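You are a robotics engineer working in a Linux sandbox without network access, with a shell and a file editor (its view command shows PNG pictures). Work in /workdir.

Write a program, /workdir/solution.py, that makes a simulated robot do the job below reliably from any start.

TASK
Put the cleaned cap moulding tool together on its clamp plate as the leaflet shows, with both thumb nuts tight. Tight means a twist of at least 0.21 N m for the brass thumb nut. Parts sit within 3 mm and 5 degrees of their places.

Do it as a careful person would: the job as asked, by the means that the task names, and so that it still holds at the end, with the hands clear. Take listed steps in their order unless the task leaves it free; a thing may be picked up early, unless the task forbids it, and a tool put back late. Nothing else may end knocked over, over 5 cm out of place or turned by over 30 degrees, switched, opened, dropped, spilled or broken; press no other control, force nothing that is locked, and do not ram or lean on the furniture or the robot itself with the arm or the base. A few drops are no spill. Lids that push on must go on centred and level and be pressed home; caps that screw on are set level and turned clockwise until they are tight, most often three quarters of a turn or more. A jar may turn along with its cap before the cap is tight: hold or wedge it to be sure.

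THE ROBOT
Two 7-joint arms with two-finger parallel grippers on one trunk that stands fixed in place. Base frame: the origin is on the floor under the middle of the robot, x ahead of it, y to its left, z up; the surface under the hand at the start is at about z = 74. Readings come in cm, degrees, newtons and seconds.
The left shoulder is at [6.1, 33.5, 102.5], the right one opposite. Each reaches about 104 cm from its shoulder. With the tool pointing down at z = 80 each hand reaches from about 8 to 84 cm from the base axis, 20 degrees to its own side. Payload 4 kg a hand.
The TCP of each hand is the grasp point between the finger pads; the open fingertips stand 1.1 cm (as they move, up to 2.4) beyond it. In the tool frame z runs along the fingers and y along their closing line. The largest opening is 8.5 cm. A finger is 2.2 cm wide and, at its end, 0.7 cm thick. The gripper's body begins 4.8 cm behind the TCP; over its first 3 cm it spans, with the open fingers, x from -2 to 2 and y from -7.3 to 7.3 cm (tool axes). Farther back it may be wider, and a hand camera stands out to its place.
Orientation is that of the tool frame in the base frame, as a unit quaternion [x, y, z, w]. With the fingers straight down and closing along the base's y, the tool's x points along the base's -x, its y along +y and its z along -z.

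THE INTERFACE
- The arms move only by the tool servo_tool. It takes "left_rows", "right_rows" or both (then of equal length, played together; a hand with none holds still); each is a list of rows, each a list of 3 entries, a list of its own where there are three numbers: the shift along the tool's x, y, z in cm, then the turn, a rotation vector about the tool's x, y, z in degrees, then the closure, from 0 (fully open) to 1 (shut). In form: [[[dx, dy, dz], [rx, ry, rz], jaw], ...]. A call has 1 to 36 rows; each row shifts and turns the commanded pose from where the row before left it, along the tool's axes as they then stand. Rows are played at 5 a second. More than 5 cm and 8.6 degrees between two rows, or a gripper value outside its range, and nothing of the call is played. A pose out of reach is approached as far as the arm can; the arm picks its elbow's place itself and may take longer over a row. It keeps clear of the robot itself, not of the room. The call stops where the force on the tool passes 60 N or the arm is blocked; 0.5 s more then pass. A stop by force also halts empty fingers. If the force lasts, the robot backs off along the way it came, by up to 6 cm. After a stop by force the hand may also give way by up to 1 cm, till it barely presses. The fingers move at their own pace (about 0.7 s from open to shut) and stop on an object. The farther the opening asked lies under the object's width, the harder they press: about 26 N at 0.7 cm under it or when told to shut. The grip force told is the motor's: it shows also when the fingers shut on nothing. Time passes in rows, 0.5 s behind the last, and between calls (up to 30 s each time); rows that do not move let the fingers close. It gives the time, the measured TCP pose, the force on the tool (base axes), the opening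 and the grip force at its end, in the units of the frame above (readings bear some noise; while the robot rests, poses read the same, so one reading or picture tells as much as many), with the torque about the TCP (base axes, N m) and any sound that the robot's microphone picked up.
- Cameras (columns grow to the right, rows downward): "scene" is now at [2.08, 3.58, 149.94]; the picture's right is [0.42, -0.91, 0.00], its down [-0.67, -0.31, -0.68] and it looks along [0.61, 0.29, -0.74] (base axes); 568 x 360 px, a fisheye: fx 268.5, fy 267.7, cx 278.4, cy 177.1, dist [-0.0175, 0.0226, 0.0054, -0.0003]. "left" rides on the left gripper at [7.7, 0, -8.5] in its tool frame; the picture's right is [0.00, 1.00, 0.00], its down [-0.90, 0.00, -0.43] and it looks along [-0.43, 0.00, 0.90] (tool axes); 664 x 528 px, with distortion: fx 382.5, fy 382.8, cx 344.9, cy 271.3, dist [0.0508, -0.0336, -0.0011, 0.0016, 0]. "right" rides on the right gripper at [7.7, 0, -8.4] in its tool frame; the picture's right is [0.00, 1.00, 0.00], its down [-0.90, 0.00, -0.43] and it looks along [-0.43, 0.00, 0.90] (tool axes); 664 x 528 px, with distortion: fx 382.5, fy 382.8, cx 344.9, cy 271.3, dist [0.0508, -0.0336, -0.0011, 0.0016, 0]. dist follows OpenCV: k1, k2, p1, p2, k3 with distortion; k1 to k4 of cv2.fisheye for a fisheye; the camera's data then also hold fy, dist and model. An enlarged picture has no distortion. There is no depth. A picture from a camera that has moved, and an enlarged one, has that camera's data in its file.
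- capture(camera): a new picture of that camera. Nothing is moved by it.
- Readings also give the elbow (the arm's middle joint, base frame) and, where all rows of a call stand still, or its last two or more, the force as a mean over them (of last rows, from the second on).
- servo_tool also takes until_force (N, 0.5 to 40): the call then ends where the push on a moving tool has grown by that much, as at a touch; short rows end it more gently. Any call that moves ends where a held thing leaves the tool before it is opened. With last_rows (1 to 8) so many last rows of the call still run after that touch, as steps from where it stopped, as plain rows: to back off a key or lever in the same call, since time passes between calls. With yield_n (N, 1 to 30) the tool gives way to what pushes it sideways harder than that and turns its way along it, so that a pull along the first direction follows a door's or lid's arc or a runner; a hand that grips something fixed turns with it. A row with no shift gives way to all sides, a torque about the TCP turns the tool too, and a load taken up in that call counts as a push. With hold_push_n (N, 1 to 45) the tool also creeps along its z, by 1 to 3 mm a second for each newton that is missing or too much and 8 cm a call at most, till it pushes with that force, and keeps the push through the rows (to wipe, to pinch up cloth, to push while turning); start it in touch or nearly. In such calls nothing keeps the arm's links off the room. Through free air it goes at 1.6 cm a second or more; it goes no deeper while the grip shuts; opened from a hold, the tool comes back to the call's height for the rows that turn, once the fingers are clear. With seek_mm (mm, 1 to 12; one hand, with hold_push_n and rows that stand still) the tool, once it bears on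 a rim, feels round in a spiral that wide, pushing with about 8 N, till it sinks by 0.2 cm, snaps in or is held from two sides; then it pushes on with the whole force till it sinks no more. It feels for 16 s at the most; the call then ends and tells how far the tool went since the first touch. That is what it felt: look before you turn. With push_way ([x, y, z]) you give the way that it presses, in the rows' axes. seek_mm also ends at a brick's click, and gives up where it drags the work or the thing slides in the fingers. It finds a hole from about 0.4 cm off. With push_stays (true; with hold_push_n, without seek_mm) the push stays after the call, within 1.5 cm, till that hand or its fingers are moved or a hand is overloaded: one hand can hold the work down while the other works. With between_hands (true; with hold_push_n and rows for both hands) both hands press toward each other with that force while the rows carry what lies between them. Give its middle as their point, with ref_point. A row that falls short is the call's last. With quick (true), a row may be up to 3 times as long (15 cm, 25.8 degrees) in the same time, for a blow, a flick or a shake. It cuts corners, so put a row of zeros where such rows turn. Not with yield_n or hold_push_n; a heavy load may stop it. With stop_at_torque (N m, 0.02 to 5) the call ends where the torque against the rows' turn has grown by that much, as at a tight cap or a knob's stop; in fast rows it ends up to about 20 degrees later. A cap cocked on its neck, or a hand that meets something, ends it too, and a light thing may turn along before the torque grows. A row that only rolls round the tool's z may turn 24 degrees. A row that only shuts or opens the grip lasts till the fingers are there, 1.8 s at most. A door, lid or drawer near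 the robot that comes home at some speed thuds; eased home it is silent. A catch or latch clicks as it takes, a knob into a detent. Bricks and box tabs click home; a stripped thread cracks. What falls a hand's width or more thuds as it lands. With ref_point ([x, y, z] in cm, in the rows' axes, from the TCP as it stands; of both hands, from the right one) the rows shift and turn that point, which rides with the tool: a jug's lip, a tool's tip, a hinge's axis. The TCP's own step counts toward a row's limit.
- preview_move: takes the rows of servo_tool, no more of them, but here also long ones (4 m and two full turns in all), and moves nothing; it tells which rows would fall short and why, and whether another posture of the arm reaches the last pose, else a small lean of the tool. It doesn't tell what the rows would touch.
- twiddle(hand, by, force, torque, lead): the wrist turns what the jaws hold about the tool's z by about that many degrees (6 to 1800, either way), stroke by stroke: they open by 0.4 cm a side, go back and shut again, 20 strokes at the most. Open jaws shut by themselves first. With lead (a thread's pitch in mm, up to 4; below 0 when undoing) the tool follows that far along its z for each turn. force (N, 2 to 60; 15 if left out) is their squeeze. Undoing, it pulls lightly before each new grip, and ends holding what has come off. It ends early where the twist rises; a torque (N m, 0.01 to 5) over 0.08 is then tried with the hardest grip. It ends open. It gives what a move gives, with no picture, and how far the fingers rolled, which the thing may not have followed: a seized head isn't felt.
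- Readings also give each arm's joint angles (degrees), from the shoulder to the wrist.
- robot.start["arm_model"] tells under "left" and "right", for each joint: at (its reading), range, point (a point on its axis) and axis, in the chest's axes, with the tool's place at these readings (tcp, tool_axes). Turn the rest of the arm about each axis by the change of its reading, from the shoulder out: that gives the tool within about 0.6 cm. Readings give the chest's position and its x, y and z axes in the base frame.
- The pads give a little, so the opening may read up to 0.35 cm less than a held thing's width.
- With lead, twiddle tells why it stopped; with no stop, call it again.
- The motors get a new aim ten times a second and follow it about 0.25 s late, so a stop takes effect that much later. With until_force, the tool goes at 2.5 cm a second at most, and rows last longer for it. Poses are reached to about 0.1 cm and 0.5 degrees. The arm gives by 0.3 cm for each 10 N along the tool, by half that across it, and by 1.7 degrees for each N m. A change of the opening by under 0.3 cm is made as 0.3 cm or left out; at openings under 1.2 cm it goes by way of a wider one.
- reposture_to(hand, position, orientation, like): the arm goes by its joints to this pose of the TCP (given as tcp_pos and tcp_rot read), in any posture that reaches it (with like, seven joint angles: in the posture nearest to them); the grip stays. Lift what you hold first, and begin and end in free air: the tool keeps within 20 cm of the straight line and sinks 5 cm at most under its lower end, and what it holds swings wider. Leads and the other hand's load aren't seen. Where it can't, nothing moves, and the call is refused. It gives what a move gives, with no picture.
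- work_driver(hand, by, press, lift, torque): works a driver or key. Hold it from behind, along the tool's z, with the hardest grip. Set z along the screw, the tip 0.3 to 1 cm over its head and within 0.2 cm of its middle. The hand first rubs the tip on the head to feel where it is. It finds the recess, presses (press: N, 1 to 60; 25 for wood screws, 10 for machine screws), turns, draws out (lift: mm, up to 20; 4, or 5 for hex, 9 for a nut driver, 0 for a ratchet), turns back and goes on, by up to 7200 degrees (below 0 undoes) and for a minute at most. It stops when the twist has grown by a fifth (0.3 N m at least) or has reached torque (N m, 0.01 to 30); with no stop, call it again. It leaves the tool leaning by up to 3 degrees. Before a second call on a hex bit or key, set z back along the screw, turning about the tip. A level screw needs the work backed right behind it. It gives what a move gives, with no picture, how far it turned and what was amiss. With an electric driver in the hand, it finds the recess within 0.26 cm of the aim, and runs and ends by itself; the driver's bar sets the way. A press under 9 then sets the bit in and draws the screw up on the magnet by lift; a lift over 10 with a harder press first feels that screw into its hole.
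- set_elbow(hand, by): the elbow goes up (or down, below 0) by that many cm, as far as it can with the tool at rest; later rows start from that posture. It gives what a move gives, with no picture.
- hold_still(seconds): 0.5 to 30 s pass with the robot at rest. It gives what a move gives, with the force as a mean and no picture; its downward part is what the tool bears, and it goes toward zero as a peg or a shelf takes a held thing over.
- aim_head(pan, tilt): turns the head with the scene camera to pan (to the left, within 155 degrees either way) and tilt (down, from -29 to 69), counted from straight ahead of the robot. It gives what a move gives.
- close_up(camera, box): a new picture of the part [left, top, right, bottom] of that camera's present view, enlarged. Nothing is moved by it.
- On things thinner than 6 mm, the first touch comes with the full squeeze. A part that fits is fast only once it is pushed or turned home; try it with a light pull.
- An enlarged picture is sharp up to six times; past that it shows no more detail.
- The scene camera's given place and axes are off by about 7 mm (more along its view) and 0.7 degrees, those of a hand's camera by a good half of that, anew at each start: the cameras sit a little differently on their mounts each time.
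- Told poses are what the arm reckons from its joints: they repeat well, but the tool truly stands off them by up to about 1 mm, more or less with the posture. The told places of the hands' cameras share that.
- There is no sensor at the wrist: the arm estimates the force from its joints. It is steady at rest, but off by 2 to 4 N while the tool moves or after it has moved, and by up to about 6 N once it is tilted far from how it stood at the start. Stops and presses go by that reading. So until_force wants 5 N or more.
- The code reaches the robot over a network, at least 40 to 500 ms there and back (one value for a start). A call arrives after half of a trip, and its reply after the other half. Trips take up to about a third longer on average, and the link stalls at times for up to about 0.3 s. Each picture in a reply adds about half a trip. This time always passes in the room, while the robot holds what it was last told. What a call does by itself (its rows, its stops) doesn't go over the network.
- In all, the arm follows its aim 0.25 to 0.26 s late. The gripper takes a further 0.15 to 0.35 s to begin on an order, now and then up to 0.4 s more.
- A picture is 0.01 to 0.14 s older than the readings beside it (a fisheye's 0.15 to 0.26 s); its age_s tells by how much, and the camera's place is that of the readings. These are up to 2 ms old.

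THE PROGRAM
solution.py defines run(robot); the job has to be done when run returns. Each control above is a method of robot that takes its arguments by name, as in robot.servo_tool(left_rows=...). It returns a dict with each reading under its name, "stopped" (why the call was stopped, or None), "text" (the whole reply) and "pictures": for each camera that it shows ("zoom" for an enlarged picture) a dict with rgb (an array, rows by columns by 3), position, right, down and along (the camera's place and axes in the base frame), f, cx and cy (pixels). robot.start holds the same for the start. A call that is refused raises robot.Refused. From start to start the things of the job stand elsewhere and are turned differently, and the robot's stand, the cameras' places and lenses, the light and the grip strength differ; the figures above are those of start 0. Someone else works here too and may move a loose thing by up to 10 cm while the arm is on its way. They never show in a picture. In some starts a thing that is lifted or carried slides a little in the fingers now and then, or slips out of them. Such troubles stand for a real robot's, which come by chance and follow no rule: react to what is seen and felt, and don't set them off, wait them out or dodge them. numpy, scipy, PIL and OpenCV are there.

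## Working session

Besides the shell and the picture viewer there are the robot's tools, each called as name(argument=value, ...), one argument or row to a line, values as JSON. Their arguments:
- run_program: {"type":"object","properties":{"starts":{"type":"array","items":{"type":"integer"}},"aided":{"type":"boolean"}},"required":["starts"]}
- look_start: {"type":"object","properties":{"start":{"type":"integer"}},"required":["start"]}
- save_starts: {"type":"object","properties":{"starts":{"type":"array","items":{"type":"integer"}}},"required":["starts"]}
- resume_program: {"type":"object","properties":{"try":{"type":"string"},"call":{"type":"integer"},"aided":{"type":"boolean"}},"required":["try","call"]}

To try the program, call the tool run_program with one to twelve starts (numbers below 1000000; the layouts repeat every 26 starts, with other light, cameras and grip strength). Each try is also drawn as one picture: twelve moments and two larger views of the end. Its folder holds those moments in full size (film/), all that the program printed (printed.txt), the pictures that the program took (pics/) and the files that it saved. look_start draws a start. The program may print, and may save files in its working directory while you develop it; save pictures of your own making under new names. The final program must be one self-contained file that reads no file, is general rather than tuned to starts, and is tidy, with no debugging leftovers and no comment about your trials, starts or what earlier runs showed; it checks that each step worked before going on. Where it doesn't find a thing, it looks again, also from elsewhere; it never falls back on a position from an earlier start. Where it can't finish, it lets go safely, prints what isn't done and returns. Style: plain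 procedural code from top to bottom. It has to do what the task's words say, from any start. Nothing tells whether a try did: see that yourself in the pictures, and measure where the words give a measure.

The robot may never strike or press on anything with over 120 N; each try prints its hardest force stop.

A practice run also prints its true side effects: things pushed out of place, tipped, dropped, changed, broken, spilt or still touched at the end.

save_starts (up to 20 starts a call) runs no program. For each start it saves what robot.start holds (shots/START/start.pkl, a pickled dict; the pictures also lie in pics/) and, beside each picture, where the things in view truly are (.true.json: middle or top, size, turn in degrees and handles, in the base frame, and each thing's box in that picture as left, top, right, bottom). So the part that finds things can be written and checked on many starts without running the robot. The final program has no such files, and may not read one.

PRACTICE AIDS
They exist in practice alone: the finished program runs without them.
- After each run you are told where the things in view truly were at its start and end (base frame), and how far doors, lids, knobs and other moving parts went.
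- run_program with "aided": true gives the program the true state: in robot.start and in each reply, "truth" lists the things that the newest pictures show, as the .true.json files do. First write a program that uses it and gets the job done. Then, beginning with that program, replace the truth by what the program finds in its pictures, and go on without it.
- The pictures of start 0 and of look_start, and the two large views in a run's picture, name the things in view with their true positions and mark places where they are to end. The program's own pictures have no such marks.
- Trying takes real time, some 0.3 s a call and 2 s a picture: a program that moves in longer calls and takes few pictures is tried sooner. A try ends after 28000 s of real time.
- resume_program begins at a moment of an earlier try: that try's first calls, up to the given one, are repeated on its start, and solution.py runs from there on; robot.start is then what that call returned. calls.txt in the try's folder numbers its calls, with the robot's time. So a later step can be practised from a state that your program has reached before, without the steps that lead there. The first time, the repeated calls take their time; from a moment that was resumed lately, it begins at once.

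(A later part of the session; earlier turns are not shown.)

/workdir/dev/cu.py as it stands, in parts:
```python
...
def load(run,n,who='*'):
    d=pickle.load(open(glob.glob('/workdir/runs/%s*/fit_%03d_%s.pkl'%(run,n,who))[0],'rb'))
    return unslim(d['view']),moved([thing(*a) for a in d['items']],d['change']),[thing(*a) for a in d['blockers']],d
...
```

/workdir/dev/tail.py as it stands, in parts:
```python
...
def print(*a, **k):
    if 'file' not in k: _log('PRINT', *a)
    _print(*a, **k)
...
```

```bash
cd /workdir; for s in 17 18; do echo; echo "== $s"; awk '/== part 19/{f=1} f' runs/023_start$s/log.txt | sed 's/  */ /g' | grep -E "twiddle|still|PRINT|SEAT|== part|PICK" | sed -E "s/twiddle \{[^}]*\} STOP/TW/; s/the twist at the wrist rose to the torque asked for/T/g; s/\| F \[[^]]*\] M \[[^]]*\]//; s/fingers rolled/r/; s/strokes/s/; s/\/ stopped: T//" | awk '/still/{printf " %s/%s", $(NF-1), $NF; next} /SEAT/{printf " SEAT %.2f", $NF; next} {print ""; printf "%s", substr($0,1,150)}' | cut -c1-230| head -56; done
```

```text
== 17

 331 767.5 == part 19 thumb nut -9.0 cpu 102
 331 767.5 PICK thumb nut [ 50.27 -30.87 75.88] lean 0 right cost 0.4 k1.5 t0 [-90. -0.] -> [ 64.2 -6. 87.4 -90. -0. -0. ]
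 343 856.5 TW  z [64.23, -6.0, 87.06] gap 4.4 | r: 960.0 / s: 6
 345 917.5 TW  z [64.18, -6.02, 87.2] gap 4.44 | r: 720.0 / s: 5
 347 974.0 TW T  z [64.19, -5.93, 87.26] gap 4.44 | r: 515.0 / s: 5  -0.01/0.31 -0.02/0.18 -0.01/0.17 -0.01/0.19 -0.01/0.08 -0.01/0.08 -0.01/0.1 0.0/0.09 SEAT 0.01
 363 1014.8 TW T  z [64.2, -5.92, 87.48] gap 4.17 | r: 39.0 / s: 2  0.02/0.39 0.03/0.19 0.02/0.28 0.02/0.27 0.02/0.02 0.02/-0.01 0.01/-0.01 0.02/0.01 SEAT 0.02
 379 1063.3 TW T  z [64.15, -6.02, 87.48] gap 4.2 | r: 40.0 / s: 3  0.0/0.13 0.01/0.09 0.01/0.04 0.02/0.26 0.01/-0.03 0.01/-0.03 0.01/-0.01 0.01/-0.01 SEAT 0.05
 395 1117.9 TW T  z [64.1, -6.02, 87.45] gap 4.23 | r: 171.0 / s: 4  -0.13/0.33 -0.12/0.27 -0.12/0.43 -0.12/0.36 -0.12/0.11 -0.13/0.11 -0.13/0.12 -0.13/0.13 SEAT -0.02
 411 1158.2 TW T  z [64.23, -5.97, 87.38] gap 4.23 | r: 54.0 / s: 2  -0.1/0.47 -0.1/0.29 -0.1/0.44 -0.09/0.17 -0.09/0.08 -0.09/0.06 -0.09/0.08 -0.1/0.08 SEAT 0.05
 427 1198.8 TW T  z [64.16, -5.96, 87.5] gap 4.23 | r: 54.0 / s: 2  -0.09/0.17 -0.1/0.04 -0.1/0.04 -0.1/0.05 -0.1/-0.12 -0.1/-0.13 -0.1/-0.16 -0.1/-0.12 SEAT 0.06
 442 1223.2 PRINT Trying again: the thumb nut did not come tight. SEAT -0.03
 445 1227.8 PICK thumb nut [64.2 -6.01 84.94] lean 0 right cost 0.1 k1.5 t0 [-90.2 -0. ] -> [ 64.2 -6. 87.4 -90.2 -0. -0. ]
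 452 1254.8 TW T  z [64.19, -5.99, 86.58] gap 4.32 | r: 11.0 / s: 2  -0.1/0.44 -0.11/0.48 -0.1/0.43 -0.1/0.23 -0.11/0.09 -0.11/0.1 -0.11/0.08 -0.11/0.07 SEAT -0.03
 466 1274.1 PRINT A thumb nut is down and takes a twist of 0.31 N m.
 466 1274.1 == part 20 thumb nut 9.0 cpu 127
 466 1274.1 PICK thumb nut [ 53.57 -19.88 75.86] lean 0 left cost 1.8 k1.5 t0 [90.1 0. ] -> [64.2 12. 87.4 89.8 0. 0. ]
 479 1367.2 TW  z [64.25, 12.02, 87.09] gap 4.4 | r: 830.0 / s: 6
 481 1427.6 TW  z [64.28, 12.02, 87.1] gap 4.44 | r: 720.0 / s: 5
 483 1496.9 TW T  z [64.28, 12.05, 87.19] gap 4.44 | r: 644.0 / s: 6  0.12/-0.01 0.0/-0.01 -0.04/-0.01 0.12/-0.01 -0.1/-0.02 -0.1/0.0 -0.1/0.0 -0.1/-0.01 SEAT 0.11
 499 1536.7 TW T  z [64.28, 12.03, 87.4] gap 4.23 | r: 49.0 / s: 2  0.12/0.02 0.03/0.04 0.1/0.02 -0.06/0.02 -0.02/0.01 -0.02/0.03 -0.02/0.03 -0.02/0.03 SEAT 0.11
 515 1595.5 TW T  z [64.29, 11.98, 87.34] gap 4.2 | r: 90.0 / s: 5  0.16/0.03 0.17/0.05 0.13/0.01 0.06/0.01 -0.13/0.03 -0.13/0.03 -0.12/0.04 -0.12/0.01 SEAT -0.00
 531 1636.0 TW T  z [64.29, 11.98, 87.4] gap 4.35 | r: 48.0 / s: 2  0.24/-0.03 0.18/-0.03 0.2/-0.03 0.06/-0.04 -0.04/-0.01 -0.04/-0.02 -0.04/-0.01 -0.04/0.0 SEAT -0.01
 547 1677.0 TW T  z [64.21, 12.02, 87.48] gap 4.23 | r: 48.0 / s: 2  0.12/-0.05 0.26/-0.05 0.08/-0.06 0.24/-0.04 -0.05/-0.04 -0.05/-0.03 -0.05/-0.04 -0.05/-0.02 SEAT 0.07
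 563 1733.5 TW T  z [64.28, 12.04, 87.49] gap 4.23 | r: 193.0 / s: 4  0.24/-0.07 0.19/-0.06 0.15/-0.06 0.15/-0.07 -0.07/-0.07 -0.06/-0.03 -0.06/-0.06 -0.07/-0.06 SEAT 0.08
 578 1758.5 PRINT Trying again: the thumb nut did not come tight. SEAT 0.11
 581 1762.5 PICK thumb nut [64.28 12.02 85.07] lean 0 left cost 0.0 k1.5 t0 [89.6 0. ] -> [64.3 12. 87.4 89.6 0. 0. ]
 588 1787.8 TW T  z [64.32, 12.04, 86.79] gap 4.35 | r: 17.0 / s: 2  0.07/-0.1 0.12/-0.1 0.01/-0.11 0.07/-0.08 -0.07/-0.11 -0.06/-0.1 -0.06/-0.1 -0.06/-0.1 SEAT 0.10
 604 1839.3 TW T  z [64.36, 12.02, 87.36] gap 4.23 | r: 97.0 / s: 3  0.19/0.02 -0.1/0.02 0.04/-0.01 -0.02/0.01 -0.15/0.02 -0.16/0.01 -0.16/0.02 -0.16/0.0 SEAT -0.01
 620 1876.4 TW T  z [64.24, 12.0, 87.43] gap 4.2 | r: 1.0 / s: 2  0.18/0.03 0.1/0.01 0.12/0.03 0.27/0.03 -0.01/0.0 -0.01/0.01 -0.01/0.02 -0.01/0.01 SEAT -0.02
 636 1929.9 TW T  z [64.38, 11.99, 87.36] gap 4.4 | r: 211.0 / s: 4  0.01/-0.08 -0.05/-0.09 0.03/-0.08 0.0/-0.07 -0.21/-0.08 -0.22/-0.09 -0.22/-0.1 -0.21/-0.08 SEAT 0.07
 652 1968.9 TW T  z [64.32, 12.1, 87.44] gap 4.23 | r: 37.0 / s: 2  0.28/-0.11 0.19/-0.08 0.2/-0.08 0.14/-0.08 -0.07/-0.09 -0.07/-0.09 -0.07/-0.07 -0.07/-0.09 SEAT 0.09
 668 2020.6 TW T  z [64.37, 12.0, 87.45] gap 4.28 | r: 132.0 / s: 4  0.09/-0.09 -0.02/-0.07 -0.09/-0.08 0.07/-0.08 -0.16/-0.07 -0.16/-0.09 -0.16/-0.06 -0.15/-0.08 SEAT 0.07
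 684 2080.4 TW T  z [64.4, 11.98, 87.46] gap 4.35 | r: 172.0 / s: 5  0.22/-0.15 -0.02/-0.16 0.17/-0.17 0.19/-0.16 -0.11/-0.15 -0.12/-0.13 -0.12/-0.16 -0.11/-0.15 SEAT 0.06
 700 2134.4 TW T  z [64.45, 11.95, 87.47] gap 4.23 | r: 170.0 / s: 4  0.32/-0.09 0.17/-0.09 0.25/-0.08 0.3/-0.09 0.03/-0.08 0.03/-0.07 0.03/-0.07 0.02/-0.1 SEAT 0.07
 715 2159.5 PRINT Trying again: the thumb nut did not come tight. SEAT 0.11
 718 2164.2 PICK thumb nut [64.31 12. 85.09] lean 0 left cost 0.0 k1.5 t0 [89.3 0. ] -> [64.3 12. 87.4 89.3 0. 0. ]
 725 2191.6 TW T  z [64.35, 12.03, 86.78] gap 4.44 | r: 22.0 / s: 2  0.14/0.04 0.03/0.07 -0.04/0.06 0.26/0.04 -0.02/0.06 -0.01/0.05 -0.02/0.06 -0.02/0.04 SEAT 0.09
 741 2241.5 TW T  z [64.23, 12.07, 87.42] gap 4.32 | r: 72.0 / s: 3  0.25/0.1 0.33/0.08 0.25/0.08 0.12/0.08 -0.02/0.08 -0.02/0.07 -0.02/0.09 -0.01/0.08 SEAT -0.00
 757 2304.3 TW T  z [64.31, 12.04, 87.49] gap 4.32 | r: 172.0 / s: 5  0.34/-0.03 0.31/-0.03 0.22/-0.04 0.11/0.0 -0.05/0.0 -0.04/-0.02 -0.04/-0.04 -0.04/-0.02 SEAT 0.07
 771 2323.0 PRINT A thumb nut is down and takes a twist of 0.29 N m.
 771 2323.0 PRINT The tool is assembled and both thumb nuts are tight.

== 18

 326 692.3 == part 19 thumb nut -9.0 cpu 140
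 326 692.3 PICK thumb nut [ 74.91 -36.26 74.7 ] lean 0 right cost 0.4 k1.5 t0 [-90. -0.] -> [ 64.2 -6. 87.4 -89.7 -0. -0. ]
 338 780.3 TW  z [64.23, -5.96, 87.07] gap 4.23 | r: 960.0 / s: 6
 340 854.1 TW  z [64.19, -5.96, 87.06] gap 4.15 | r: 900.0 / s: 6
 342 894.6 TW T  z [64.18, -5.97, 87.31] gap 4.15 | r: 303.0 / s: 4  -0.05/0.24 -0.06/0.18 -0.06/0.17 -0.05/0.17 -0.05/0.02 -0.05/0.02 -0.05/0.03 -0.05/0.02 SEAT -0.01
 358 945.9 TW T  z [64.16, -5.99, 87.41] gap 4.23 | r: 144.0 / s: 3  -0.04/0.38 -0.05/0.28 -0.05/0.23 -0.04/0.21 -0.04/0.18 -0.05/0.18 -0.05/0.18 -0.05/0.18 SEAT 0.09
 374 1041.0 TW  z [64.17, -5.98, 87.52] gap 4.21 | r: 419.0 / s: 9
 376 1076.6 TW T  z [64.21, -6.0, 87.49] gap 4.41 | r: 121.0 / s: 5  -0.02/0.23 -0.02/0.15 -0.02/0.28 -0.02/0.1 -0.02/0.11 -0.02/0.12 -0.01/0.11 -0.02/0.11 SEAT 0.03
 392 1113.6 TW T  z [64.26, -5.99, 87.38] gap 4.35 | r: 44.0 / s: 2  -0.02/0.39 -0.01/0.31 -0.01/0.37 -0.01/0.29 -0.01/0.14 -0.02/0.14 -0.01/0.13 -0.01/0.13 SEAT 0.09
 408 1166.1 TW T  z [64.22, -6.02, 87.43] gap 4.23 | r: 174.0 / s: 4  0.02/0.36 0.02/0.28 0.02/0.26 0.02/0.25 0.02/0.16 0.03/0.16 0.02/0.16 0.02/0.16 SEAT 0.09
 423 1189.1 PRINT Trying again: the thumb nut did not come tight. SEAT 0.07
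 426 1194.1 PICK thumb nut [64.2 -6.01 85.02] lean 0 right cost 0.0 k1.5 t0 [-90.2 -0. ] -> [ 64.2 -6. 87.4 -90.2 -0. -0. ]
 433 1219.8 TW T  z [64.17, -5.93, 86.6] gap 4.32 | r: 22.0 / s: 2  0.08/0.19 0.09/0.25 0.08/0.4 0.08/0.31 0.08/0.06 0.08/0.06 0.08/0.06 0.08/0.06 SEAT 0.07
 449 1274.5 TW T  z [64.11, -6.01, 87.42] gap 4.29 | r: 265.0 / s: 4  0.13/0.32 0.13/0.29 0.13/0.27 0.13/0.24 0.13/0.09 0.13/0.08 0.13/0.08 0.13/0.08 SEAT 0.03
 465 1326.9 TW T  z [64.07, -6.01, 87.25] gap 4.29 | r: 174.0 / s: 4  0.04/0.41 0.04/0.49 0.04/0.39 0.04/0.32 0.04/0.19 0.04/0.19 0.04/0.19 0.04/0.2 SEAT 0.10
 481 1380.7 TW T  z [64.1, -5.97, 87.47] gap 4.23 | r: 174.0 / s: 4  0.08/0.62 0.08/0.5 0.08/0.48 0.08/0.56 0.08/0.3 0.08/0.3 0.07/0.3 0.08/0.3 SEAT 0.09
 497 1434.0 TW T  z [64.1, -5.99, 87.39] gap 4.23 | r: 174.0 / s: 4  0.03/0.5 0.03/0.41 0.04/0.48 0.03/0.42 0.03/0.13 0.02/0.14 0.03/0.13 0.03/0.14 SEAT 0.10
 511 1450.7 PRINT A thumb nut is down and takes a twist of 0.32 N m.
 511 1450.7 == part 20 thumb nut 9.0 cpu 173
 511 1450.7 PICK thumb nut [ 53.5 -19.86 75.9 ] lean 0 left cost 1.7 k1.5 t0 [90. 0.] -> [64.3 12. 87.4 89.6 0. 0. ]
 524 1540.9 TW  z [64.21, 12.07, 87.13] gap 4.41 | r: 830.0 / s: 6
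 526 1615.5 TW  z [64.15, 12.08, 87.12] gap 4.44 | r: 900.0 / s: 6
 528 1669.8 TW T  z [64.2, 12.05, 87.35] gap 4.47 | r: 489.0 / s: 5  0.26/0.04 0.14/0.04 0.16/0.03 0.15/0.03 0.0/0.04 -0.01/0.04 0.0/0.04 0.0/0.03 SEAT 0.07
 544 1732.0 TW T  z [64.25, 12.17, 87.5] gap 4.23 | r: 203.0 / s: 5  0.27/0.05 0.38/0.05 0.24/0.06 0.23/0.06 0.05/0.05 0.05/0.05 0.06/0.06 0.05/0.05 SEAT 0.08
 560 1823.8 TW  z [64.28, 12.01, 87.36] gap 4.23 | r: 630.0 / s: 6
 562 1901.1 TW  z [64.21, 12.15, 87.52] gap 4.12 | r: 612.0 / s: 6
 564 1965.1 TW  z [64.23, 12.01, 87.35] gap 4.41 | r: 369.0 / s: 7
 566 2002.5 TW T  z [64.21, 12.04, 87.56] gap 4.35 | r: 110.0 / s: 4  0.31/0.01 0.2/0.02 0.2/0.02 0.3/0.01 0.06/0.01 0.06/0.01 0.06/0.02 0.05/0.02 SEAT 0.10
 581 2025.0 PRINT Trying again: the thumb nut did not come tight. SEAT 0.10
 584 2029.6 PICK thumb nut [64.3 12.06 85.13] lean 0 left cost 0.0 k1.5 t0 [89.5 0. ] -> [64.3 12.1 87.5 89.5 0. 0. ]
 591 2077.5 TW T  z [64.26, 12.05, 86.88] gap 4.35 | r: 124.0 / s: 5  0.38/0.1 0.31/0.09 0.33/0.1 0.33/0.1 0.16/0.1 0.16/0.1 0.16/0.1 0.16/0.09 SEAT 0.00
 607 2163.7 TW  z [64.25, 11.99, 87.39] gap 4.29 | r: 671.0 / s: 7
 609 2236.9 TW T  z [64.31, 12.06, 87.63] gap 4.15 | r: 600.0 / s: 6  0.35/0.16 0.45/0.17 0.38/0.17 0.33/0.17 0.19/0.17 0.19/0.17 0.2/0.17 0.19/0.17 SEAT 0.09
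 625 2327.4 TW  z [64.36, 12.09, 87.46] gap 4.23 | r: 711.0 / s: 7
 627 2389.3 TW  z [64.34, 12.06, 87.45] gap 4.15 | r: 541.0 / s: 6
 629 2462.7 TW  z [64.32, 12.07, 87.45] gap 4.21 | r: 596.0 / s: 6
 631 2478.8 TW T  z [64.3, 12.03, 87.5] gap 4.35 | r: 39.0 / s: 2  0.4/0.13 0.39/0.13 0.33/0.13 0.34/0.13 0.16/0.13 0.16/0.13 0.15/0.13 0.15/0.13 SEAT 0.10
 647 2537.2 TW T  z [64.35, 12.03, 87.43] gap 4.32 | r: 132.0 / s: 5  0.33/0.14 0.26/0.13 0.23/0.14 0.4/0.15 0.25/0.14 0.25/0.14 0.24/0.14 0.25/0.14 SEAT 0.10
 662 2559.6 PRINT Trying again: the thumb nut did not come tight. SEAT 0.10
 665 2563.5 PICK thumb nut [64.37 12.08 85.12] lean 0 left cost 0.0 k1.5 t0 [89. 0.] -> [64.4 12.1 87.5 89. 0. 0. ]
 672 2631.6 TW T  z [64.34, 12.05, 86.85] gap 4.41 | r: 291.0 / s: 7  0.26/0.19 0.26/0.19 0.27/0.2 0.21/0.19 0.17/0.2 0.16/0.19 0.18/0.19 0.18/0.19 SEAT 0.19
 688 2668.9 TW T  z [64.29, 12.06, 87.47] gap 4.35 | r: 44.0 / s: 2  0.4/0.2 0.38/0.2 0.39/0.19 0.42/0.19 0.13/0.2 0.13/0.2 0.14/0.19 0.13/0.2 SEAT 0.02
 704 2765.2 TW T  z [64.32, 12.03, 87.39] gap 4.23 | r: 591.0 / s: 8  0.37/0.05 0.41/0.05 0.31/0.05 0.32/0.05 0.17/0.05 0.19/0.05 0.18/0.05 0.17/0.05 SEAT 0.20
 720 2854.5 TW  z [64.21, 12.12, 87.57] gap 4.23 | r: 711.0 / s: 7
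 722 2894.9 TW T  z [64.37, 12.03, 87.48] gap 4.15 | r: 235.0 / s: 4  0.56/0.12 0.58/0.12 0.43/0.12 0.57/0.11 0.28/0.11 0.28/0.11 0.28/0.11 0.28/0.1 SEAT 0.11
 738 2991.2 TW  z [64.42, 12.05, 87.57] gap 4.23 | r: 711.0 / s: 8
 740 3031.2 TW T  z [64.38, 12.03, 87.55] gap 4.15 | r: 240.0 / s: 4  0.36/0.1 0.42/0.09 0.33/0.1 0.42/0.1 0.16/0.1 0.16/0.09 0.16/0.1 0.16/0.1 SEAT 0.10
 756 3113.2 TW  z [64.45, 12.02, 87.48] gap 4.29 | r: 531.0 / s: 7
 757 3114.1 PRINT Trying again: the thumb nut did not come tight. SEAT -0.01
 760 3118.4 PICK thumb nut [64.41 12.01 84.97] lean 0 left cost 0.1 k1.5 t0 [88.7 -0. ] -> [64.4 12. 87.4 88.7 -0. 0. ]
 766 3129.9 PRINT Trying again: the fingers met something beside the thumb nut. SEAT 0.04
 769 3132.5 PICK thumb nut [64.43 12.01 85.03] lean 0 left cost 0.1 k1.5 t0 [103.5 -0. ] -> [ 64.4 12. 87.4 103.5 -0. 0. ]
 775 3144.5 PRINT Trying again: the fingers met something beside the thumb nut. SEAT 0.06
 778 3147.3 PICK thumb nut [64.43 12.06 85.04] lean 0 left cost 0.1 k1.5 t0 [73.5 0. ] -> [64.4 12.1 87.4 73.5 0. 0. ]
 784 3158.6 PRINT Trying again: the fingers met something beside the thumb nut. SEAT 0.06
```

```bash
cd /workdir; cat dev/nutx.py; grep -v "fit " runs/017_start29/log.txt | tail -60 | cut -c1-260; ls runs/023_start14 | grep -v "fit_\|job_\|sweep_"; grep -rn -i "nut" runs/023_start14/*.txt | grep -v log.txt | head
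```

```text
# dev: measure the real tightness of a nut
_sd0 = screw_down
def screw_down(job, hand, seat):
    _sd0(job, hand, seat)
    place = carry(job.assembly[0].at @ seat, UP * (0.4 + tip_depth(hand.width)))
    descend(job, hand, shifted(hand.aim, place - hand.aim[:3, 3]))
    t0 = hand.tool.copy(); total = [0]
    def series(tag, angles, pic):
        for a in angles:
            total[0] += a
            r = job.robot.servo_tool(**{hand.name + '_rows': [[[0, 0, 0], [0, 0, a], hand.jaw]] + [[[0, 0, 0], [0, 0, 0], hand.jaw]] * 3})
            read(job, r); tr = ''
            if pic:
                p = job.robot.close_up(camera=hand.name, box=[285, 270, 405, 390])
                tr = [(t.get('name'), t.get('middle'), t.get('turn', t.get('turned'))) for t in p.get('truth', []) if 'nut' in str(t.get('name'))] or str(p.get('truth'))[:200]
                cv2.imwrite('x_%03d.jpg' % _D.n, p['pictures']['zoom']['rgb'][..., ::-1])
            _log('X', tag, total[0], 'roll %.2f' % turn_of(inverse(t0) @ hand.tool)[2], 'Mz', r[hand.name + '_moment'][2], 'grip', r[hand.name + '_grasp_force'], hand.gap, tr)
    series('free', [1] * 4 + [-1] * 8 + [1] * 4, False)
    hand.aim = hand.tool; set_gap(job, hand, 0)
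    series('tight', [0] + [1] * 8 + [2] * 5, True)
    series('undo', [-1] * 8 + [-2] * 6 + [-5] * 6, True)
    hand.aim = hand.tool; set_gap(job, hand, 4.2)
 322  669.7   found [(array([ 53.38, -21.82,  75.88]), 0, 0.95), (array([ 45.82, -33.79,  75.21]), 50, 0.73)]
 322  669.7 PICK thumb nut [ 45.82 -33.79  75.21] lean 50 left cost 3.3 k1.5 t0 [176.2  50.1] -> [64.2 -6.  87.4 90.1  0.   0. ]
 329  697.1   gap 2.74 w 2.96 hold err [-0.07  0.   -0.01] elbow [ 19.18  -6.1  110.61] J [72.1, 79.1, -19.0, 42.1, 77.5, 70.2, -109.1]
 331  702.5   hold moved [-0.04  0.01 -0.02] [ 0.03 -0.72  0.  ]
 335  771.2     twiddle {'hand': 'left', 'by': 1800, 'force': 20, 'lead': 1.25, 'torque': 0.4} STOP  | F [-0.6, 0.4, -1.3] M [-0.02, -0.15, -0.03] z [64.24, -5.99, 87.01] gap 4.1 | fingers rolled: 830.0 / strokes: 6
 337  832.0     twiddle {'hand': 'left', 'by': 1800, 'force': 20, 'lead': 1.25, 'torque': 0.4} STOP  | F [-2.4, 2.1, -2.3] M [-0.27, -0.36, 0.06] z [64.25, -6.02, 87.13] gap 4.1 | fingers rolled: 710.0 / strokes: 5
 339  899.6     twiddle {'hand': 'left', 'by': 1800, 'force': 20, 'lead': 1.25, 'torque': 0.4} STOP the twist at the wrist rose to the torque asked for | F [-1.5, -0.3, -2.3] M [0.17, -0.16, 0.01] z [64.2, -6.04, 87.24] gap 4.1 | fingers rolled: 644.0 / stroke
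 341  901.5   SEAT thumb nut 0.06555157489630403
 343  909.9 X free 1 roll 1.06 Mz 0.02 grip 0.1 4.1 
 344  911.4 X free 2 roll 1.95 Mz 0.08 grip 0.1 4.1 
 345  912.8 X free 3 roll 3.01 Mz 0.03 grip 0.1 4.1 
 346  914.3 X free 4 roll 3.98 Mz 0.03 grip 0.0 4.1 
 347  915.8 X free 3 roll 3.01 Mz 0.02 grip 0.1 4.1 
 348  917.3 X free 2 roll 1.95 Mz -0.07 grip 0.0 4.1 
 349  918.8 X free 1 roll 1.22 Mz 0.03 grip 0.0 4.1 
 350  920.2 X free 0 roll 0.25 Mz -0.01 grip 0.1 4.1 
 351  921.7 X free -1 roll -0.73 Mz 0.04 grip 0.1 4.1 
 352  923.2 X free -2 roll -1.79 Mz 0.05 grip 0.0 4.1 
 353  924.7 X free -3 roll -2.77 Mz -0.07 grip 0.0 4.1 
 354  926.2 X free -4 roll -3.83 Mz 0.06 grip 0.0 4.1 
 355  927.7 X free -3 roll -2.77 Mz 0.07 grip 0.0 4.1 
 356  929.1 X free -2 roll -1.79 Mz 0.07 grip 0.2 4.1 
 357  930.6 X free -1 roll -0.73 Mz 0.03 grip 0.1 4.1 
 358  932.1 X free 0 roll 0.16 Mz 0.03 grip 0.0 4.1 
 361  935.0 X tight 0 roll 0.16 Mz 0.1 grip 30.7 2.74 [('brass thumb nut', None, None)]
 363  936.8 X tight 1 roll 0.90 Mz 0.28 grip 30.6 2.66 [('brass thumb nut', None, None)]
 365  938.6 X tight 2 roll 1.54 Mz 0.28 grip 31.4 2.66 [('brass thumb nut', None, None)]
 367  940.4 X tight 3 roll 2.60 Mz 0.45 grip 30.6 2.74 [('brass thumb nut', None, None)]
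 369  942.2 X tight 4 roll 3.58 Mz 0.4 grip 30.8 2.74 [('brass thumb nut', None, None)]
 371  944.0 X tight 5 roll 4.39 Mz 0.44 grip 30.9 2.74 [('brass thumb nut', None, None)]
 373  945.7 X tight 6 roll 5.52 Mz 0.36 grip 30.5 2.74 [('brass thumb nut', None, None)]
 375  947.8 X tight 7 roll 6.58 Mz 0.3 grip 30.6 2.74 [('brass thumb nut', None, None)]
 377  949.5 X tight 8 roll 7.63 Mz 0.4 grip 30.8 2.74 [('brass thumb nut', None, None)]
 379  951.2 X tight 10 roll 9.58 Mz 0.47 grip 30.8 2.74 [('brass thumb nut', None, None)]
 381  953.0 X tight 12 roll 11.52 Mz 0.56 grip 31.1 2.74 [('brass thumb nut', None, None)]
 383  954.8 X tight 14 roll 13.63 Mz 0.46 grip 30.7 2.77 [('brass thumb nut', None, None)]
 385  956.6 X tight 16 roll 15.33 Mz 0.51 grip 31.0 2.77 [('brass thumb nut', None, None)]
 387  958.3 X tight 18 roll 17.61 Mz 0.61 grip 30.5 2.81 [('brass thumb nut', None, None)]
 389  960.1 X undo 17 roll 17.20 Mz 0.24 grip 30.3 2.81 [('brass thumb nut', None, None)]
 391  961.9 X undo 16 roll 15.90 Mz 0.26 grip 30.8 2.77 [('brass thumb nut', None, None)]
 393  963.6 X undo 15 roll 15.17 Mz 0.18 grip 31.0 2.77 [('brass thumb nut', None, None)]
 395  965.4 X undo 14 roll 13.79 Mz 0.07 grip 30.9 2.77 [('brass thumb nut', None, None)]
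 397  967.1 X undo 13 roll 12.98 Mz 0.1 grip 30.5 2.74 [('brass thumb nut', None, None)]
 399  968.9 X undo 12 roll 12.17 Mz -0.09 grip 30.6 2.74 [('brass thumb nut', None, None)]
 401  970.6 X undo 11 roll 11.20 Mz -0.15 grip 30.7 2.66 [('brass thumb nut', None, None)]
 403  972.4 X undo 10 roll 10.55 Mz -0.27 grip 30.9 2.66 [('brass thumb nut', None, None)]
 405  974.1 X undo 8 roll 8.77 Mz -0.32 grip 30.3 2.74 [('brass thumb nut', None, None)]
 407  975.9 X undo 6 roll 6.58 Mz -0.31 grip 30.1 2.74 [('brass thumb nut', None, None)]
 409  977.7 X undo 4 roll 4.71 Mz -0.3 grip 30.7 2.74 [('brass thumb nut', None, None)]
 411  979.4 X undo 2 roll 2.69 Mz -0.36 grip 30.6 2.74 [('brass thumb nut', None, None)]
 413  981.2 X undo 0 roll 0.81 Mz -0.22 grip 30.5 2.74 [('brass thumb nut', None, None)]
 415  983.0 X undo -2 roll -1.38 Mz -0.2 grip 30.7 2.74 [('brass thumb nut', None, None)]
 417  984.8 X undo -7 roll -6.53 Mz -0.17 grip 30.8 2.74 [('brass thumb nut', None, None)]
 419  986.5 X undo -12 roll -11.46 Mz -0.06 grip 30.4 2.74 [('brass thumb nut', None, None)]
 421  988.3 X undo -17 roll -16.52 Mz -0.23 grip 31.1 2.74 [('brass thumb nut', None, None)]
 423  990.0 X undo -22 roll -21.49 Mz -0.06 grip 31.2 2.74 [('brass thumb nut', None, None)]
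 425  991.8 X undo -27 roll -26.82 Mz -0.06 grip 30.5 2.74 [('brass thumb nut', None, None)]
 427  993.5 X undo -32 roll -31.64 Mz -0.01 grip 30.8 2.74 [('brass thumb nut', None, None)]
 428  995.1 PRINT The tool is assembled and both thumb nuts are tight.
 429  999.7 end cpu 35
calls.txt
film
film.png
log.txt
pics
printed.txt
search_090.pkl
solution.py
runs/023_start14/printed.txt:2:A thumb nut is down and takes a twist of 0.36 N m.
runs/023_start14/printed.txt:3:A thumb nut is down and takes a twist of 0.37 N m.
runs/023_start14/printed.txt:4:The tool is assembled and both thumb nuts are tight.
```

```bash
cd /workdir; ls runs/017_start29/pics | tail -8; f=$(ls runs/017_start29/pics/*.true.json 2>/dev/null | tail -1); echo $f; [ -n "$f" ] && python -c "
import json,sys
for t in json.load(open('$f')): 
    if 'nut' in str(t): print(t)
"; sed -n 338,346p runs/023_start18/calls.txt | cut -c1-300; grep -l nut shots/*/pics/*.true.json | head -2
```

```text
471_zoom.json
471_zoom.png
473_zoom.json
473_zoom.png
475_zoom.json
475_zoom.png
477_zoom.json
477_zoom.png

338 780.3 s twiddle
339 781.2 s servo_tool
340 854.1 s twiddle
341 855.0 s servo_tool
342 894.6 s twiddle
343 895.9 s servo_tool
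344 897.7 s servo_tool
345 898.9 s hold_still
346 900.1 s hold_still
```

```bash
cd /workdir; sed -n 60,135p src/a_model.py; grep -n "def tip_depth" -A8 src/a_model.py; cat dev/ed.py; grep "gap .* w 2.96\|gap .* w 3" runs/023_start1*/log.txt | cut -c1-70 | head -20
```

```text
                        holes=pair(9, 0, 0.62, 0, 1.6) + pair(3.6, 0, 1.33, 0.9, 1.6)
                        + pair(3.6, 0, 0.44, 0, 0.9)),
    "core insert": solid("steel", tiers=[(1.3, 0, 0.7), (0.9, 0.7, 2.1)], bevel=0.14,
                         holes=[(0, 0, 0.43, 0, 2.1)]),
    "stripper ring": solid("copper", tiers=[(1.35, 0, 0.9)], holes=[(0, 0, 0.935, 0, 0.9)],
                           bevel=0.08, two_way=True),
    "cavity plate": solid("brass", (21, 5.6, 2),
                          holes=pair(9, 0, 0.62, 0, 2) + pair(3.6, 0, 1.43, 0, 2)
                          + [(0, 0, 0.52, 0, 2)]),
    "sprue bush": solid("steel", tiers=[(0.5, 0, 1.8), (0.8, 1.8, 3.3)], bevel=0.135,
                        holes=[(0, 0, 0.21, 0, 3.3)]),
    "cavity insert": solid("black", tiers=[(1.28, 0, 0.1), (1.4, 0.1, 1.08), (1.7, 1.08, 2.04)],
                           holes=[(0, 0, 1.07, 0, 0.5)], bevel=0.08),
    "locating ring": solid("blue", tiers=[(1.6, 0, 1.05)], holes=[(0, 0, 0.836, 0, 1.05)],
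                           bevel=0.06, two_way=True),
    "thumb nut": solid("brass", tiers=[(0.8, 0, 0.48), (1.48, 0.48, 1.52)], bevel=0.08,
                       holes=[(0, 0, 0.43, 0, 1.52)]),
}

# What stands on the clamp plate from the start: name and place in the plate's frame.
POSTS = ([("pillar", (x, 0, 1.4)) for x in (-9, 9)]
         + [("guide pin", (x, 0, 1.4)) for x in (-6, 6)]
         + [("dowel", (x, y, 1.4)) for x in (-9, 9) for y in (-1.9, 1.9)])

# The leaflet: part, its seats along the clamp plate, the height of its underside
# there, and the height at which it first meets what guides it.
STEPS = [
    ("riser block", (-9, 9), 1.4, 10.7),
    ("ejector plate", (0,), 1.4, 5.2),
    ("ejector pin", (-3.6, 3.6), 1.9, 2.4),
    ("retainer plate", (0,), 2.4, 8.4),
    ("return spring", (-6, 6), 3.2, 5.2),
    ("core plate", (0,), 5.4, 10.7),
    ("core insert", (-3.6, 3.6), 6.3, 8.4),
    ("stripper ring", (-3.6, 3.6), 7.0, 8.4),
    ("cavity plate", (0,), 7.0, 10.7),
    ("sprue bush", (0,), 7.2, 9.0),
    ("cavity insert", (-3.6, 3.6), 7.92, 9.0),
    ("locating ring", (0,), 9.0, 10.5),
    ("thumb nut", (-9, 9), 9.0, 10.7),
]

NUT_PITCH, NUT_TRAVEL = 1.25, 0.76  # mm a turn; cm from the thread's start down to the plate
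NUT_TORQUE, NUT_PROOF = 0.4, 0.28  # N m to tighten to and to prove; 0.21 count as tight

# Colours as log(red / green), log(blue / green) and log(green), each less the mat's.
TINTS = {
    "mat": (0, 0, 0), "wood": (0.37, -0.2, 0), "steel": (0.2, 0.12, 0.05),
    "black": (0.21, 0.14, -0.95), "blue": (-0.15, 0.59, -0.4), "red": (1.08, 0.02, -0.6),
    "copper": (0.66, -0.39, -0.6), "brass": (0.4, -0.56, -0.1), "green": (-0.5, -0.37, -0.5),
    "shade": (-0.04, -0.02, -0.8),
}
LABEL = {tint: number for number, tint in enumerate(TINTS)}
UNSEEN = len(TINTS)

# ----------------------------------------------------------------- geometry

UP = np.array([0.0, 0.0, 1.0])


def pose(position=(0, 0, 0), turn=(0, 0, 0)):
    """The pose with this position and this rotation vector."""
    matrix = np.eye(4)
    matrix[:3, :3] = Rotation.from_rotvec(turn, degrees=True).as_matrix()
    matrix[:3, 3] = position
    return matrix


def spin(angle):
    return pose(turn=(0, 0, angle))


def inverse(matrix):
    return np.linalg.inv(matrix)


292:def tip_depth(gap):
293-    """How far the fingertips stand beyond the TCP at this opening."""
294-    return np.sqrt(5.71 ** 2 - (gap / 2 - 0.49) ** 2) - 3.18
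295-
296-
297-def hand_blocks(gap):
298-    """The hand as blocks in the tool frame, fingers first; each is x, y and z from and to."""
299-    tip, pad = tip_depth(gap), gap / 2
300-    finger = [(-PAD_HALF, PAD_HALF, pad, pad + 0.7, tip - 3.75, tip),
"""tiny edit helper: from ed import *; edit('src/x.py'); rep(a,b); between(a,b,new); done()"""
class F: path=None; s=''
def edit(p):
    if F.path: open(F.path,'w').write(F.s)
    F.path=p and '/workdir/'+p
    if p: F.s=open(F.path).read()
def rep(a,b):
    assert a in F.s,a
    F.s=F.s.replace(a,b)
def span(a,b,new):
    i=F.s.index(a);j=F.s.index(b,i+1) if b else len(F.s);F.s=F.s[:i]+new+F.s[j:]
def done(): edit(None)
runs/023_start14/log.txt: 291  667.8   gap 3.35 w 3.4 hold err [-0.01 
runs/023_start14/log.txt: 305  695.7   gap 3.4 w 3.4 hold err [-0.01  
runs/023_start14/log.txt: 320  729.0   gap 3.12 w 3.2 hold err [ 0.03 
runs/023_start14/log.txt: 334  760.2   gap 2.68 w 2.96 hold err [0.09 
runs/023_start14/log.txt: 381 1036.7   gap 2.92 w 2.96 hold err [-0.03
runs/023_start16/log.txt: 265  556.5   gap 3.36 w 3.4 hold err [ 0.04 
runs/023_start16/log.txt: 279  582.6   gap 3.39 w 3.4 hold err [ 0.01 
runs/023_start16/log.txt: 293  611.4   gap 3.13 w 3.2 hold err [-0.01 
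runs/023_start16/log.txt: 307  639.4   gap 2.87 w 2.96 hold err [0.06 
runs/023_start16/log.txt: 421 1130.1   gap 2.87 w 2.96 hold err [ 0.02
runs/023_start16/log.txt: 442 1173.6   gap 2.87 w 2.96 hold err [-0.04
runs/023_start16/log.txt: 453 1199.7   gap 2.87 w 2.96 hold err [-0.11
runs/023_start17/log.txt: 267  609.2   gap 3.4 w 3.4 hold err [ 0.02  
runs/023_start17/log.txt: 291  679.3   gap 3.37 w 3.4 hold err [-0.03 
runs/023_start17/log.txt: 307  713.8   gap 3.4 w 3.4 hold err [0.02 0.
runs/023_start17/log.txt: 322  748.8   gap 3.2 w 3.2 hold err [-0.01  
runs/023_start17/log.txt: 337  781.1   gap 2.92 w 2.96 hold err [-0.  
runs/023_start17/log.txt: 451 1242.7   gap 2.87 w 2.96 hold err [0.03 
runs/023_start17/log.txt: 473 1294.9   gap 2.92 w 2.96 hold err [-0.07
runs/023_start17/log.txt: 587 1775.1   gap 2.92 w 2.96 hold err [-0.04
```

```bash
cd /workdir; ls runs/017_start29/x_*.jpg | head -3; ls runs/023_start18/fit_*locate* | tail -3; python - <<'E'
import cv2,glob,numpy as np,pickle
f=sorted(glob.glob('/workdir/runs/017_start29/x_*.jpg'))
a=[cv2.resize(cv2.imread(f[i]),(440,350)) for i in (0,13)]
for r,n in (('023_start18','locate'),('023_start14','locate'),('023_start18','height'),('023_start17','locate')):
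    p=sorted(glob.glob('/workdir/runs/%s/fit_*%s*.pkl'%(r,n)))[-1]
    v=pickle.load(open(p,'rb'))['view']
    a.append(cv2.resize(cv2.imdecode(v['png'],1)[...,::-1],(440,350)))
cv2.imwrite('/tmp/a.png',np.vstack([np.hstack(a[:3]),np.hstack(a[3:])]))
E
grep -h -o '{[^{]*thumb nut[^}]*}' -r shots --include=*.true.json | head -2; python - <<'E'
import json,glob
for f in glob.glob('/workdir/shots/*/pics/*.true.json')+glob.glob('/workdir/shots/*/*.true.json'):
    d=json.load(open(f))
    L=d if isinstance(d,list) else d.get('things',d)
    n=[t for t in L if 'nut' in str(t)]
    if n: print(f,n[0]);break
E
```

```text
runs/017_start29/x_361.jpg
runs/017_start29/x_363.jpg
runs/017_start29/x_365.jpg
runs/023_start18/fit_844_locate.pkl
runs/023_start18/fit_853_locate.jpg
runs/023_start18/fit_853_locate.pkl
```

View /tmp/a.png

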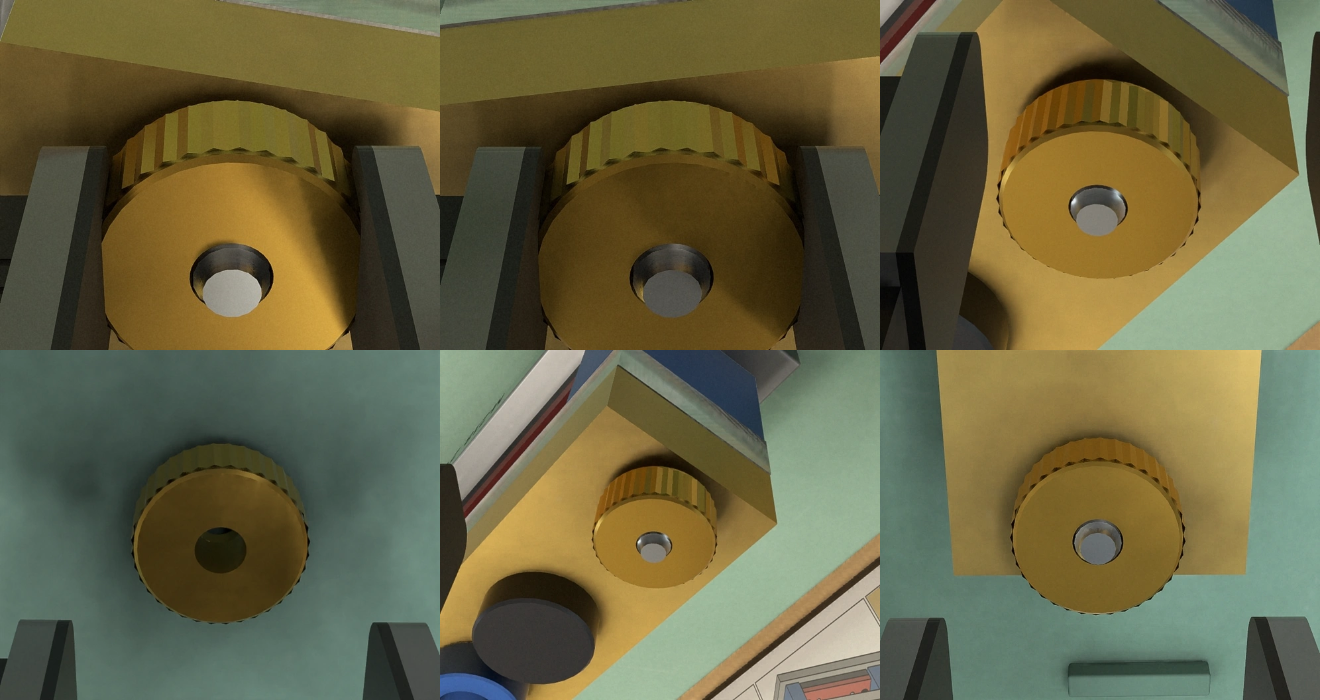

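```bash
cd /workdir; awk '$1>=755 && $1<=776' runs/023_start18/log.txt | sed 's/  */ /g' | cut -c1-250; find shots -name "*.true.json" | head -3; python - <<'E'
import json,glob
fs=glob.glob('/workdir/shots/**/*.true.json',recursive=True)
d=json.load(open(fs[0]));print(str(d)[:400])
import pickle
for r in glob.glob('/workdir/runs/007_start0/*.pkl'):
    L=pickle.load(open(r,'rb'))
    for e in L:
        for t in e.get('reply',{}).get('truth',[]) or []:
            if 'nut' in str(t): print(t);raise SystemExit
E
```

```text
 756 3113.2 twiddle {'hand': 'left', 'by': 1800, 'force': 20, 'lead': 1.25, 'torque': 0.4} STOP | F [1.3, -2.4, -1.0] M [0.3, 0.29, 0.11] z [64.45, 12.02, 87.48] gap 4.29 | fingers rolled: 531.0 / strokes: 7
 757 3114.1 PRINT Trying again: the thumb nut did not come tight.
 760 3118.4 fit measure_assembly clamp plate q0.64 d(tool) [-0.05 -0.03 0.02] r [ 0. -0. 0.1] px/cm 33
 760 3118.4 fit measure_assembly clamp plate q0.64 d(tool) [-0.03 -0.01 0.02] r [ 0. -0. 0.08] px/cm 33
 760 3118.4 fit height_over_seat thumb nut q0.54 d(tool) [0.02 0. 0.01] r [0.01 0.05 0. ] px/cm 61
 760 3118.4 fit height_over_seat thumb nut q0.51 d(tool) [0.04 0. 0.11] r [0.01 0.03 0. ] px/cm 61
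 760 3118.4 fit height_over_seat thumb nut q0.17 d(tool) [0.02 0.01 0.06] r [-0.03 -0.06 -0. ] px/cm 62
 760 3118.4 fit height_over_seat thumb nut q0.12 d(tool) [0.01 0.01 0.04] r [-0.01 -0.02 0. ] px/cm 62
 760 3118.4 fit height_over_seat thumb nut q0.12 d(tool) [-0. 0.01 -0. ] r [-0.02 -0. 0. ] px/cm 63
 760 3118.4 fit height_over_seat thumb nut q0.10 d(tool) [-0.01 0.01 -0.02] r [0. 0.01 0. ] px/cm 64
 760 3118.4 fit height_over_seat thumb nut q0.10 d(tool) [-0. 0.01 0.01] r [ 0.02 -0.01 -0. ] px/cm 64
 760 3118.4 fit height_over_seat thumb nut q0.11 d(tool) [ 0.01 -0.01 0.04] r [ 0. -0.02 -0. ] px/cm 65
 760 3118.4 fit height_over_seat thumb nut q0.11 d(tool) [ 0.01 -0.01 0.04] r [ 0.02 -0.01 -0. ] px/cm 65
 760 3118.4 fit height_over_seat thumb nut q0.06 d(tool) [ 0. -0. 0.01] r [-0. -0.01 -0. ] px/cm 66
 760 3118.4 fit height_over_seat thumb nut q0.04 d(tool) [-0. -0.02 -0.01] r [-0.03 0.01 0. ] px/cm 66
 760 3118.4 fit height_over_seat thumb nut q0.03 d(tool) [ 0. -0. 0.01] r [-0. -0.01 -0. ] px/cm 67
 760 3118.4 SEAT thumb nut -0.014692740186717401
 760 3118.4 PICK thumb nut [64.41 12.01 84.97] lean 0 left cost 0.1 k1.5 t0 [88.7 -0. ] -> [64.4 12. 87.4 88.7 -0. 0. ]
 763 3126.3 fit locate thumb nut q0.48 d(tool) [-0.01 0.03 -0. ] r [0.01 0.03 0. ] px/cm 98
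 763 3126.3 fit locate thumb nut q0.17 d(tool) [ 0.02 0.02 -0. ] r [ 0.02 -0.01 -0. ] px/cm 97
 766 3129.9 PRINT Trying again: the fingers met something beside the thumb nut.
 769 3132.5 fit measure_assembly clamp plate q0.69 d(tool) [ 0. 0.01 -0. ] r [ 0. -0. 0.13] px/cm 34
 769 3132.5 fit measure_assembly clamp plate q0.66 d(tool) [ 0.02 -0.01 0.01] r [ 0. -0. 0.08] px/cm 34
 769 3132.5 fit height_over_seat thumb nut q0.55 d(tool) [ 0.03 -0. 0. ] r [-0. -0. -0.] px/cm 62
 769 3132.5 fit height_over_seat thumb nut q0.56 d(tool) [ 0.04 -0. 0.11] r [0.01 0.04 0. ] px/cm 62
 769 3132.5 fit height_over_seat thumb nut q0.22 d(tool) [0.02 0.01 0.06] r [-0.04 -0.04 -0. ] px/cm 63
 769 3132.5 fit height_over_seat thumb nut q0.14 d(tool) [0.01 0.01 0.03] r [-0.04 -0.02 0. ] px/cm 63
 769 3132.5 fit height_over_seat thumb nut q0.10 d(tool) [0. 0.01 0.01] r [ 0.02 -0.01 -0. ] px/cm 64
 769 3132.5 fit height_over_seat thumb nut q0.16 d(tool) [-0.02 0.01 -0.04] r [-0. 0.01 0. ] px/cm 64
 769 3132.5 fit height_over_seat thumb nut q0.14 d(tool) [0. 0.01 0.03] r [ 0. -0. 0.] px/cm 65
 769 3132.5 fit height_over_seat thumb nut q0.10 d(tool) [ 0.01 -0. 0.04] r [-0.01 -0.02 -0. ] px/cm 65
 769 3132.5 fit height_over_seat thumb nut q0.13 d(tool) [ 0.01 -0.01 0.01] r [-0.02 -0.02 -0. ] px/cm 66
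 769 3132.5 fit height_over_seat thumb nut q0.11 d(tool) [ 0.03 -0.01 0.08] r [ 0.01 -0.03 -0. ] px/cm 66
 769 3132.5 fit height_over_seat thumb nut q0.04 d(tool) [-0. -0.01 -0. ] r [-0.01 0.02 0. ] px/cm 67
 769 3132.5 fit height_over_seat thumb nut q0.03 d(tool) [ 0. 0.01 -0.01] r [ 0.02 -0.01 -0. ] px/cm 68
 769 3132.5 SEAT thumb nut 0.04357701260862257
 769 3132.5 PICK thumb nut [64.43 12.01 85.03] lean 0 left cost 0.1 k1.5 t0 [103.5 -0. ] -> [ 64.4 12. 87.4 103.5 -0. 0. ]
 772 3140.9 fit locate thumb nut q0.46 d(tool) [0.02 0.03 0.01] r [0.01 0.04 0. ] px/cm 98
 772 3140.9 fit locate thumb nut q0.16 d(tool) [ 0.03 0.01 -0.01] r [-0. -0.01 -0. ] px/cm 97
 775 3144.5 PRINT Trying again: the fingers met something beside the thumb nut.
shots/3/pics/000_scene.true.json
shots/3/pics/000_right.true.json
shots/3/pics/000_left.true.json
{'time_s': 0.0, 'things': [{'name': 'ejector plate', 'centre': [53.7, 28.5, 76.5], 'size': [14.4, 5.0, 1.0], 'yaw': -90.0, 'tilt': 0, 'foot_top_z': [76.0, 77.0], 'box': [166, 183, 208, 200]}, {'name': 'retainer plate', 'centre': [52.2, 3.0, 76.4], 'size': [14.4, 5.0, 0.8], 'yaw': -90.0, 'tilt': 0, 'foot_top_z': [76.0, 76.8], 'box': [239, 186, 285, 201]}, {'name': 'core plate', 'centre': [63.2, 28.Traceback (most recent call last):
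  File "<stdin>", line 8, in <module>
AttributeError: 'tuple' object has no attribute 'get'
```

```bash
cd /workdir; sed -n 760,768p runs/023_start18/calls.txt; ls runs/023_start18/film; ls runs/023_start18/pics | tail -3; grep -E "gap .* elbow" runs/023_start18/log.txt | tail -5 | cut -c1-200; grep -E "gap .* elbow" runs/023_start17/log.txt | tail -4 | cut -c1-200
```

```text
760 3118.6 s close_up
761 3124.9 s servo_tool
762 3126.3 s servo_tool
763 3126.4 s close_up
764 3128.1 s servo_tool
765 3129.0 s servo_tool
766 3129.9 s servo_tool
767 3131.4 s servo_tool
768 3132.5 s servo_tool
00_0s.png
01_68s.png
02_122s.png
03_224s.png
04_363s.png
05_573s.png
06_948s.png
07_1228s.png
08_1541s.png
09_2078s.png
10_2673s.png
11_3281s.png
917_zoom.png
920_zoom.json
920_zoom.png
 332  706.1   gap 2.87 w 2.96 hold err [0.05 0.   0.08] elbow [ 45.01 -40.01 116.79] J [-9.3, 70.5, -22.9, 40.1, 22.7, 72.3, 84.0]
 432 1206.8   gap 2.93 w 2.96 hold err [-0.04  0.   -0.05] elbow [ 39.01 -22.8  126.61] J [18.2, 55.3, -17.2, 53.3, 14.7, 72.8, 57.3]
 518 1469.4   gap 2.93 w 2.96 hold err [0.01 0.   0.02] elbow [ 36.62   6.31 113.51] J [42.0, 75.3, -30.6, 28.0, 30.0, 80.3, 33.9]
 590 2042.7   gap 2.87 w 2.96 hold err [-0.01  0.    0.01] elbow [ 38.41  26.41 128.5 ] J [12.6, 52.1, -16.4, 59.8, 13.6, 69.8, 62.9]
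 671 2575.5   gap 2.93 w 2.96 hold err [0.02 0.   0.01] elbow [ 38.38  26.31 128.39] J [12.6, 52.1, -16.3, 59.7, 13.6, 69.9, 63.4]
 451 1242.7   gap 2.87 w 2.96 hold err [0.03 0.   0.03] elbow [ 39.09 -22.79 126.41] J [18.0, 55.6, -17.5, 52.7, 14.9, 73.5, 57.0]
 473 1294.9   gap 2.92 w 2.96 hold err [-0.07  0.    0.09] elbow [ 35.42   5.3  114.11] J [44.1, 74.3, -19.2, 27.6, 18.7, 79.5, 36.7]
 587 1775.1   gap 2.92 w 2.96 hold err [-0.04  0.   -0.01] elbow [ 38.51  26.39 128.3 ] J [12.4, 52.3, -16.9, 59.6, 14.0, 70.0, 62.7]
 724 2178.5   gap 2.92 w 2.96 hold err [0.04 0.   0.01] elbow [ 38.52  26.3  128.41] J [12.6, 52.3, -16.2, 59.4, 13.5, 70.0, 63.2]
```

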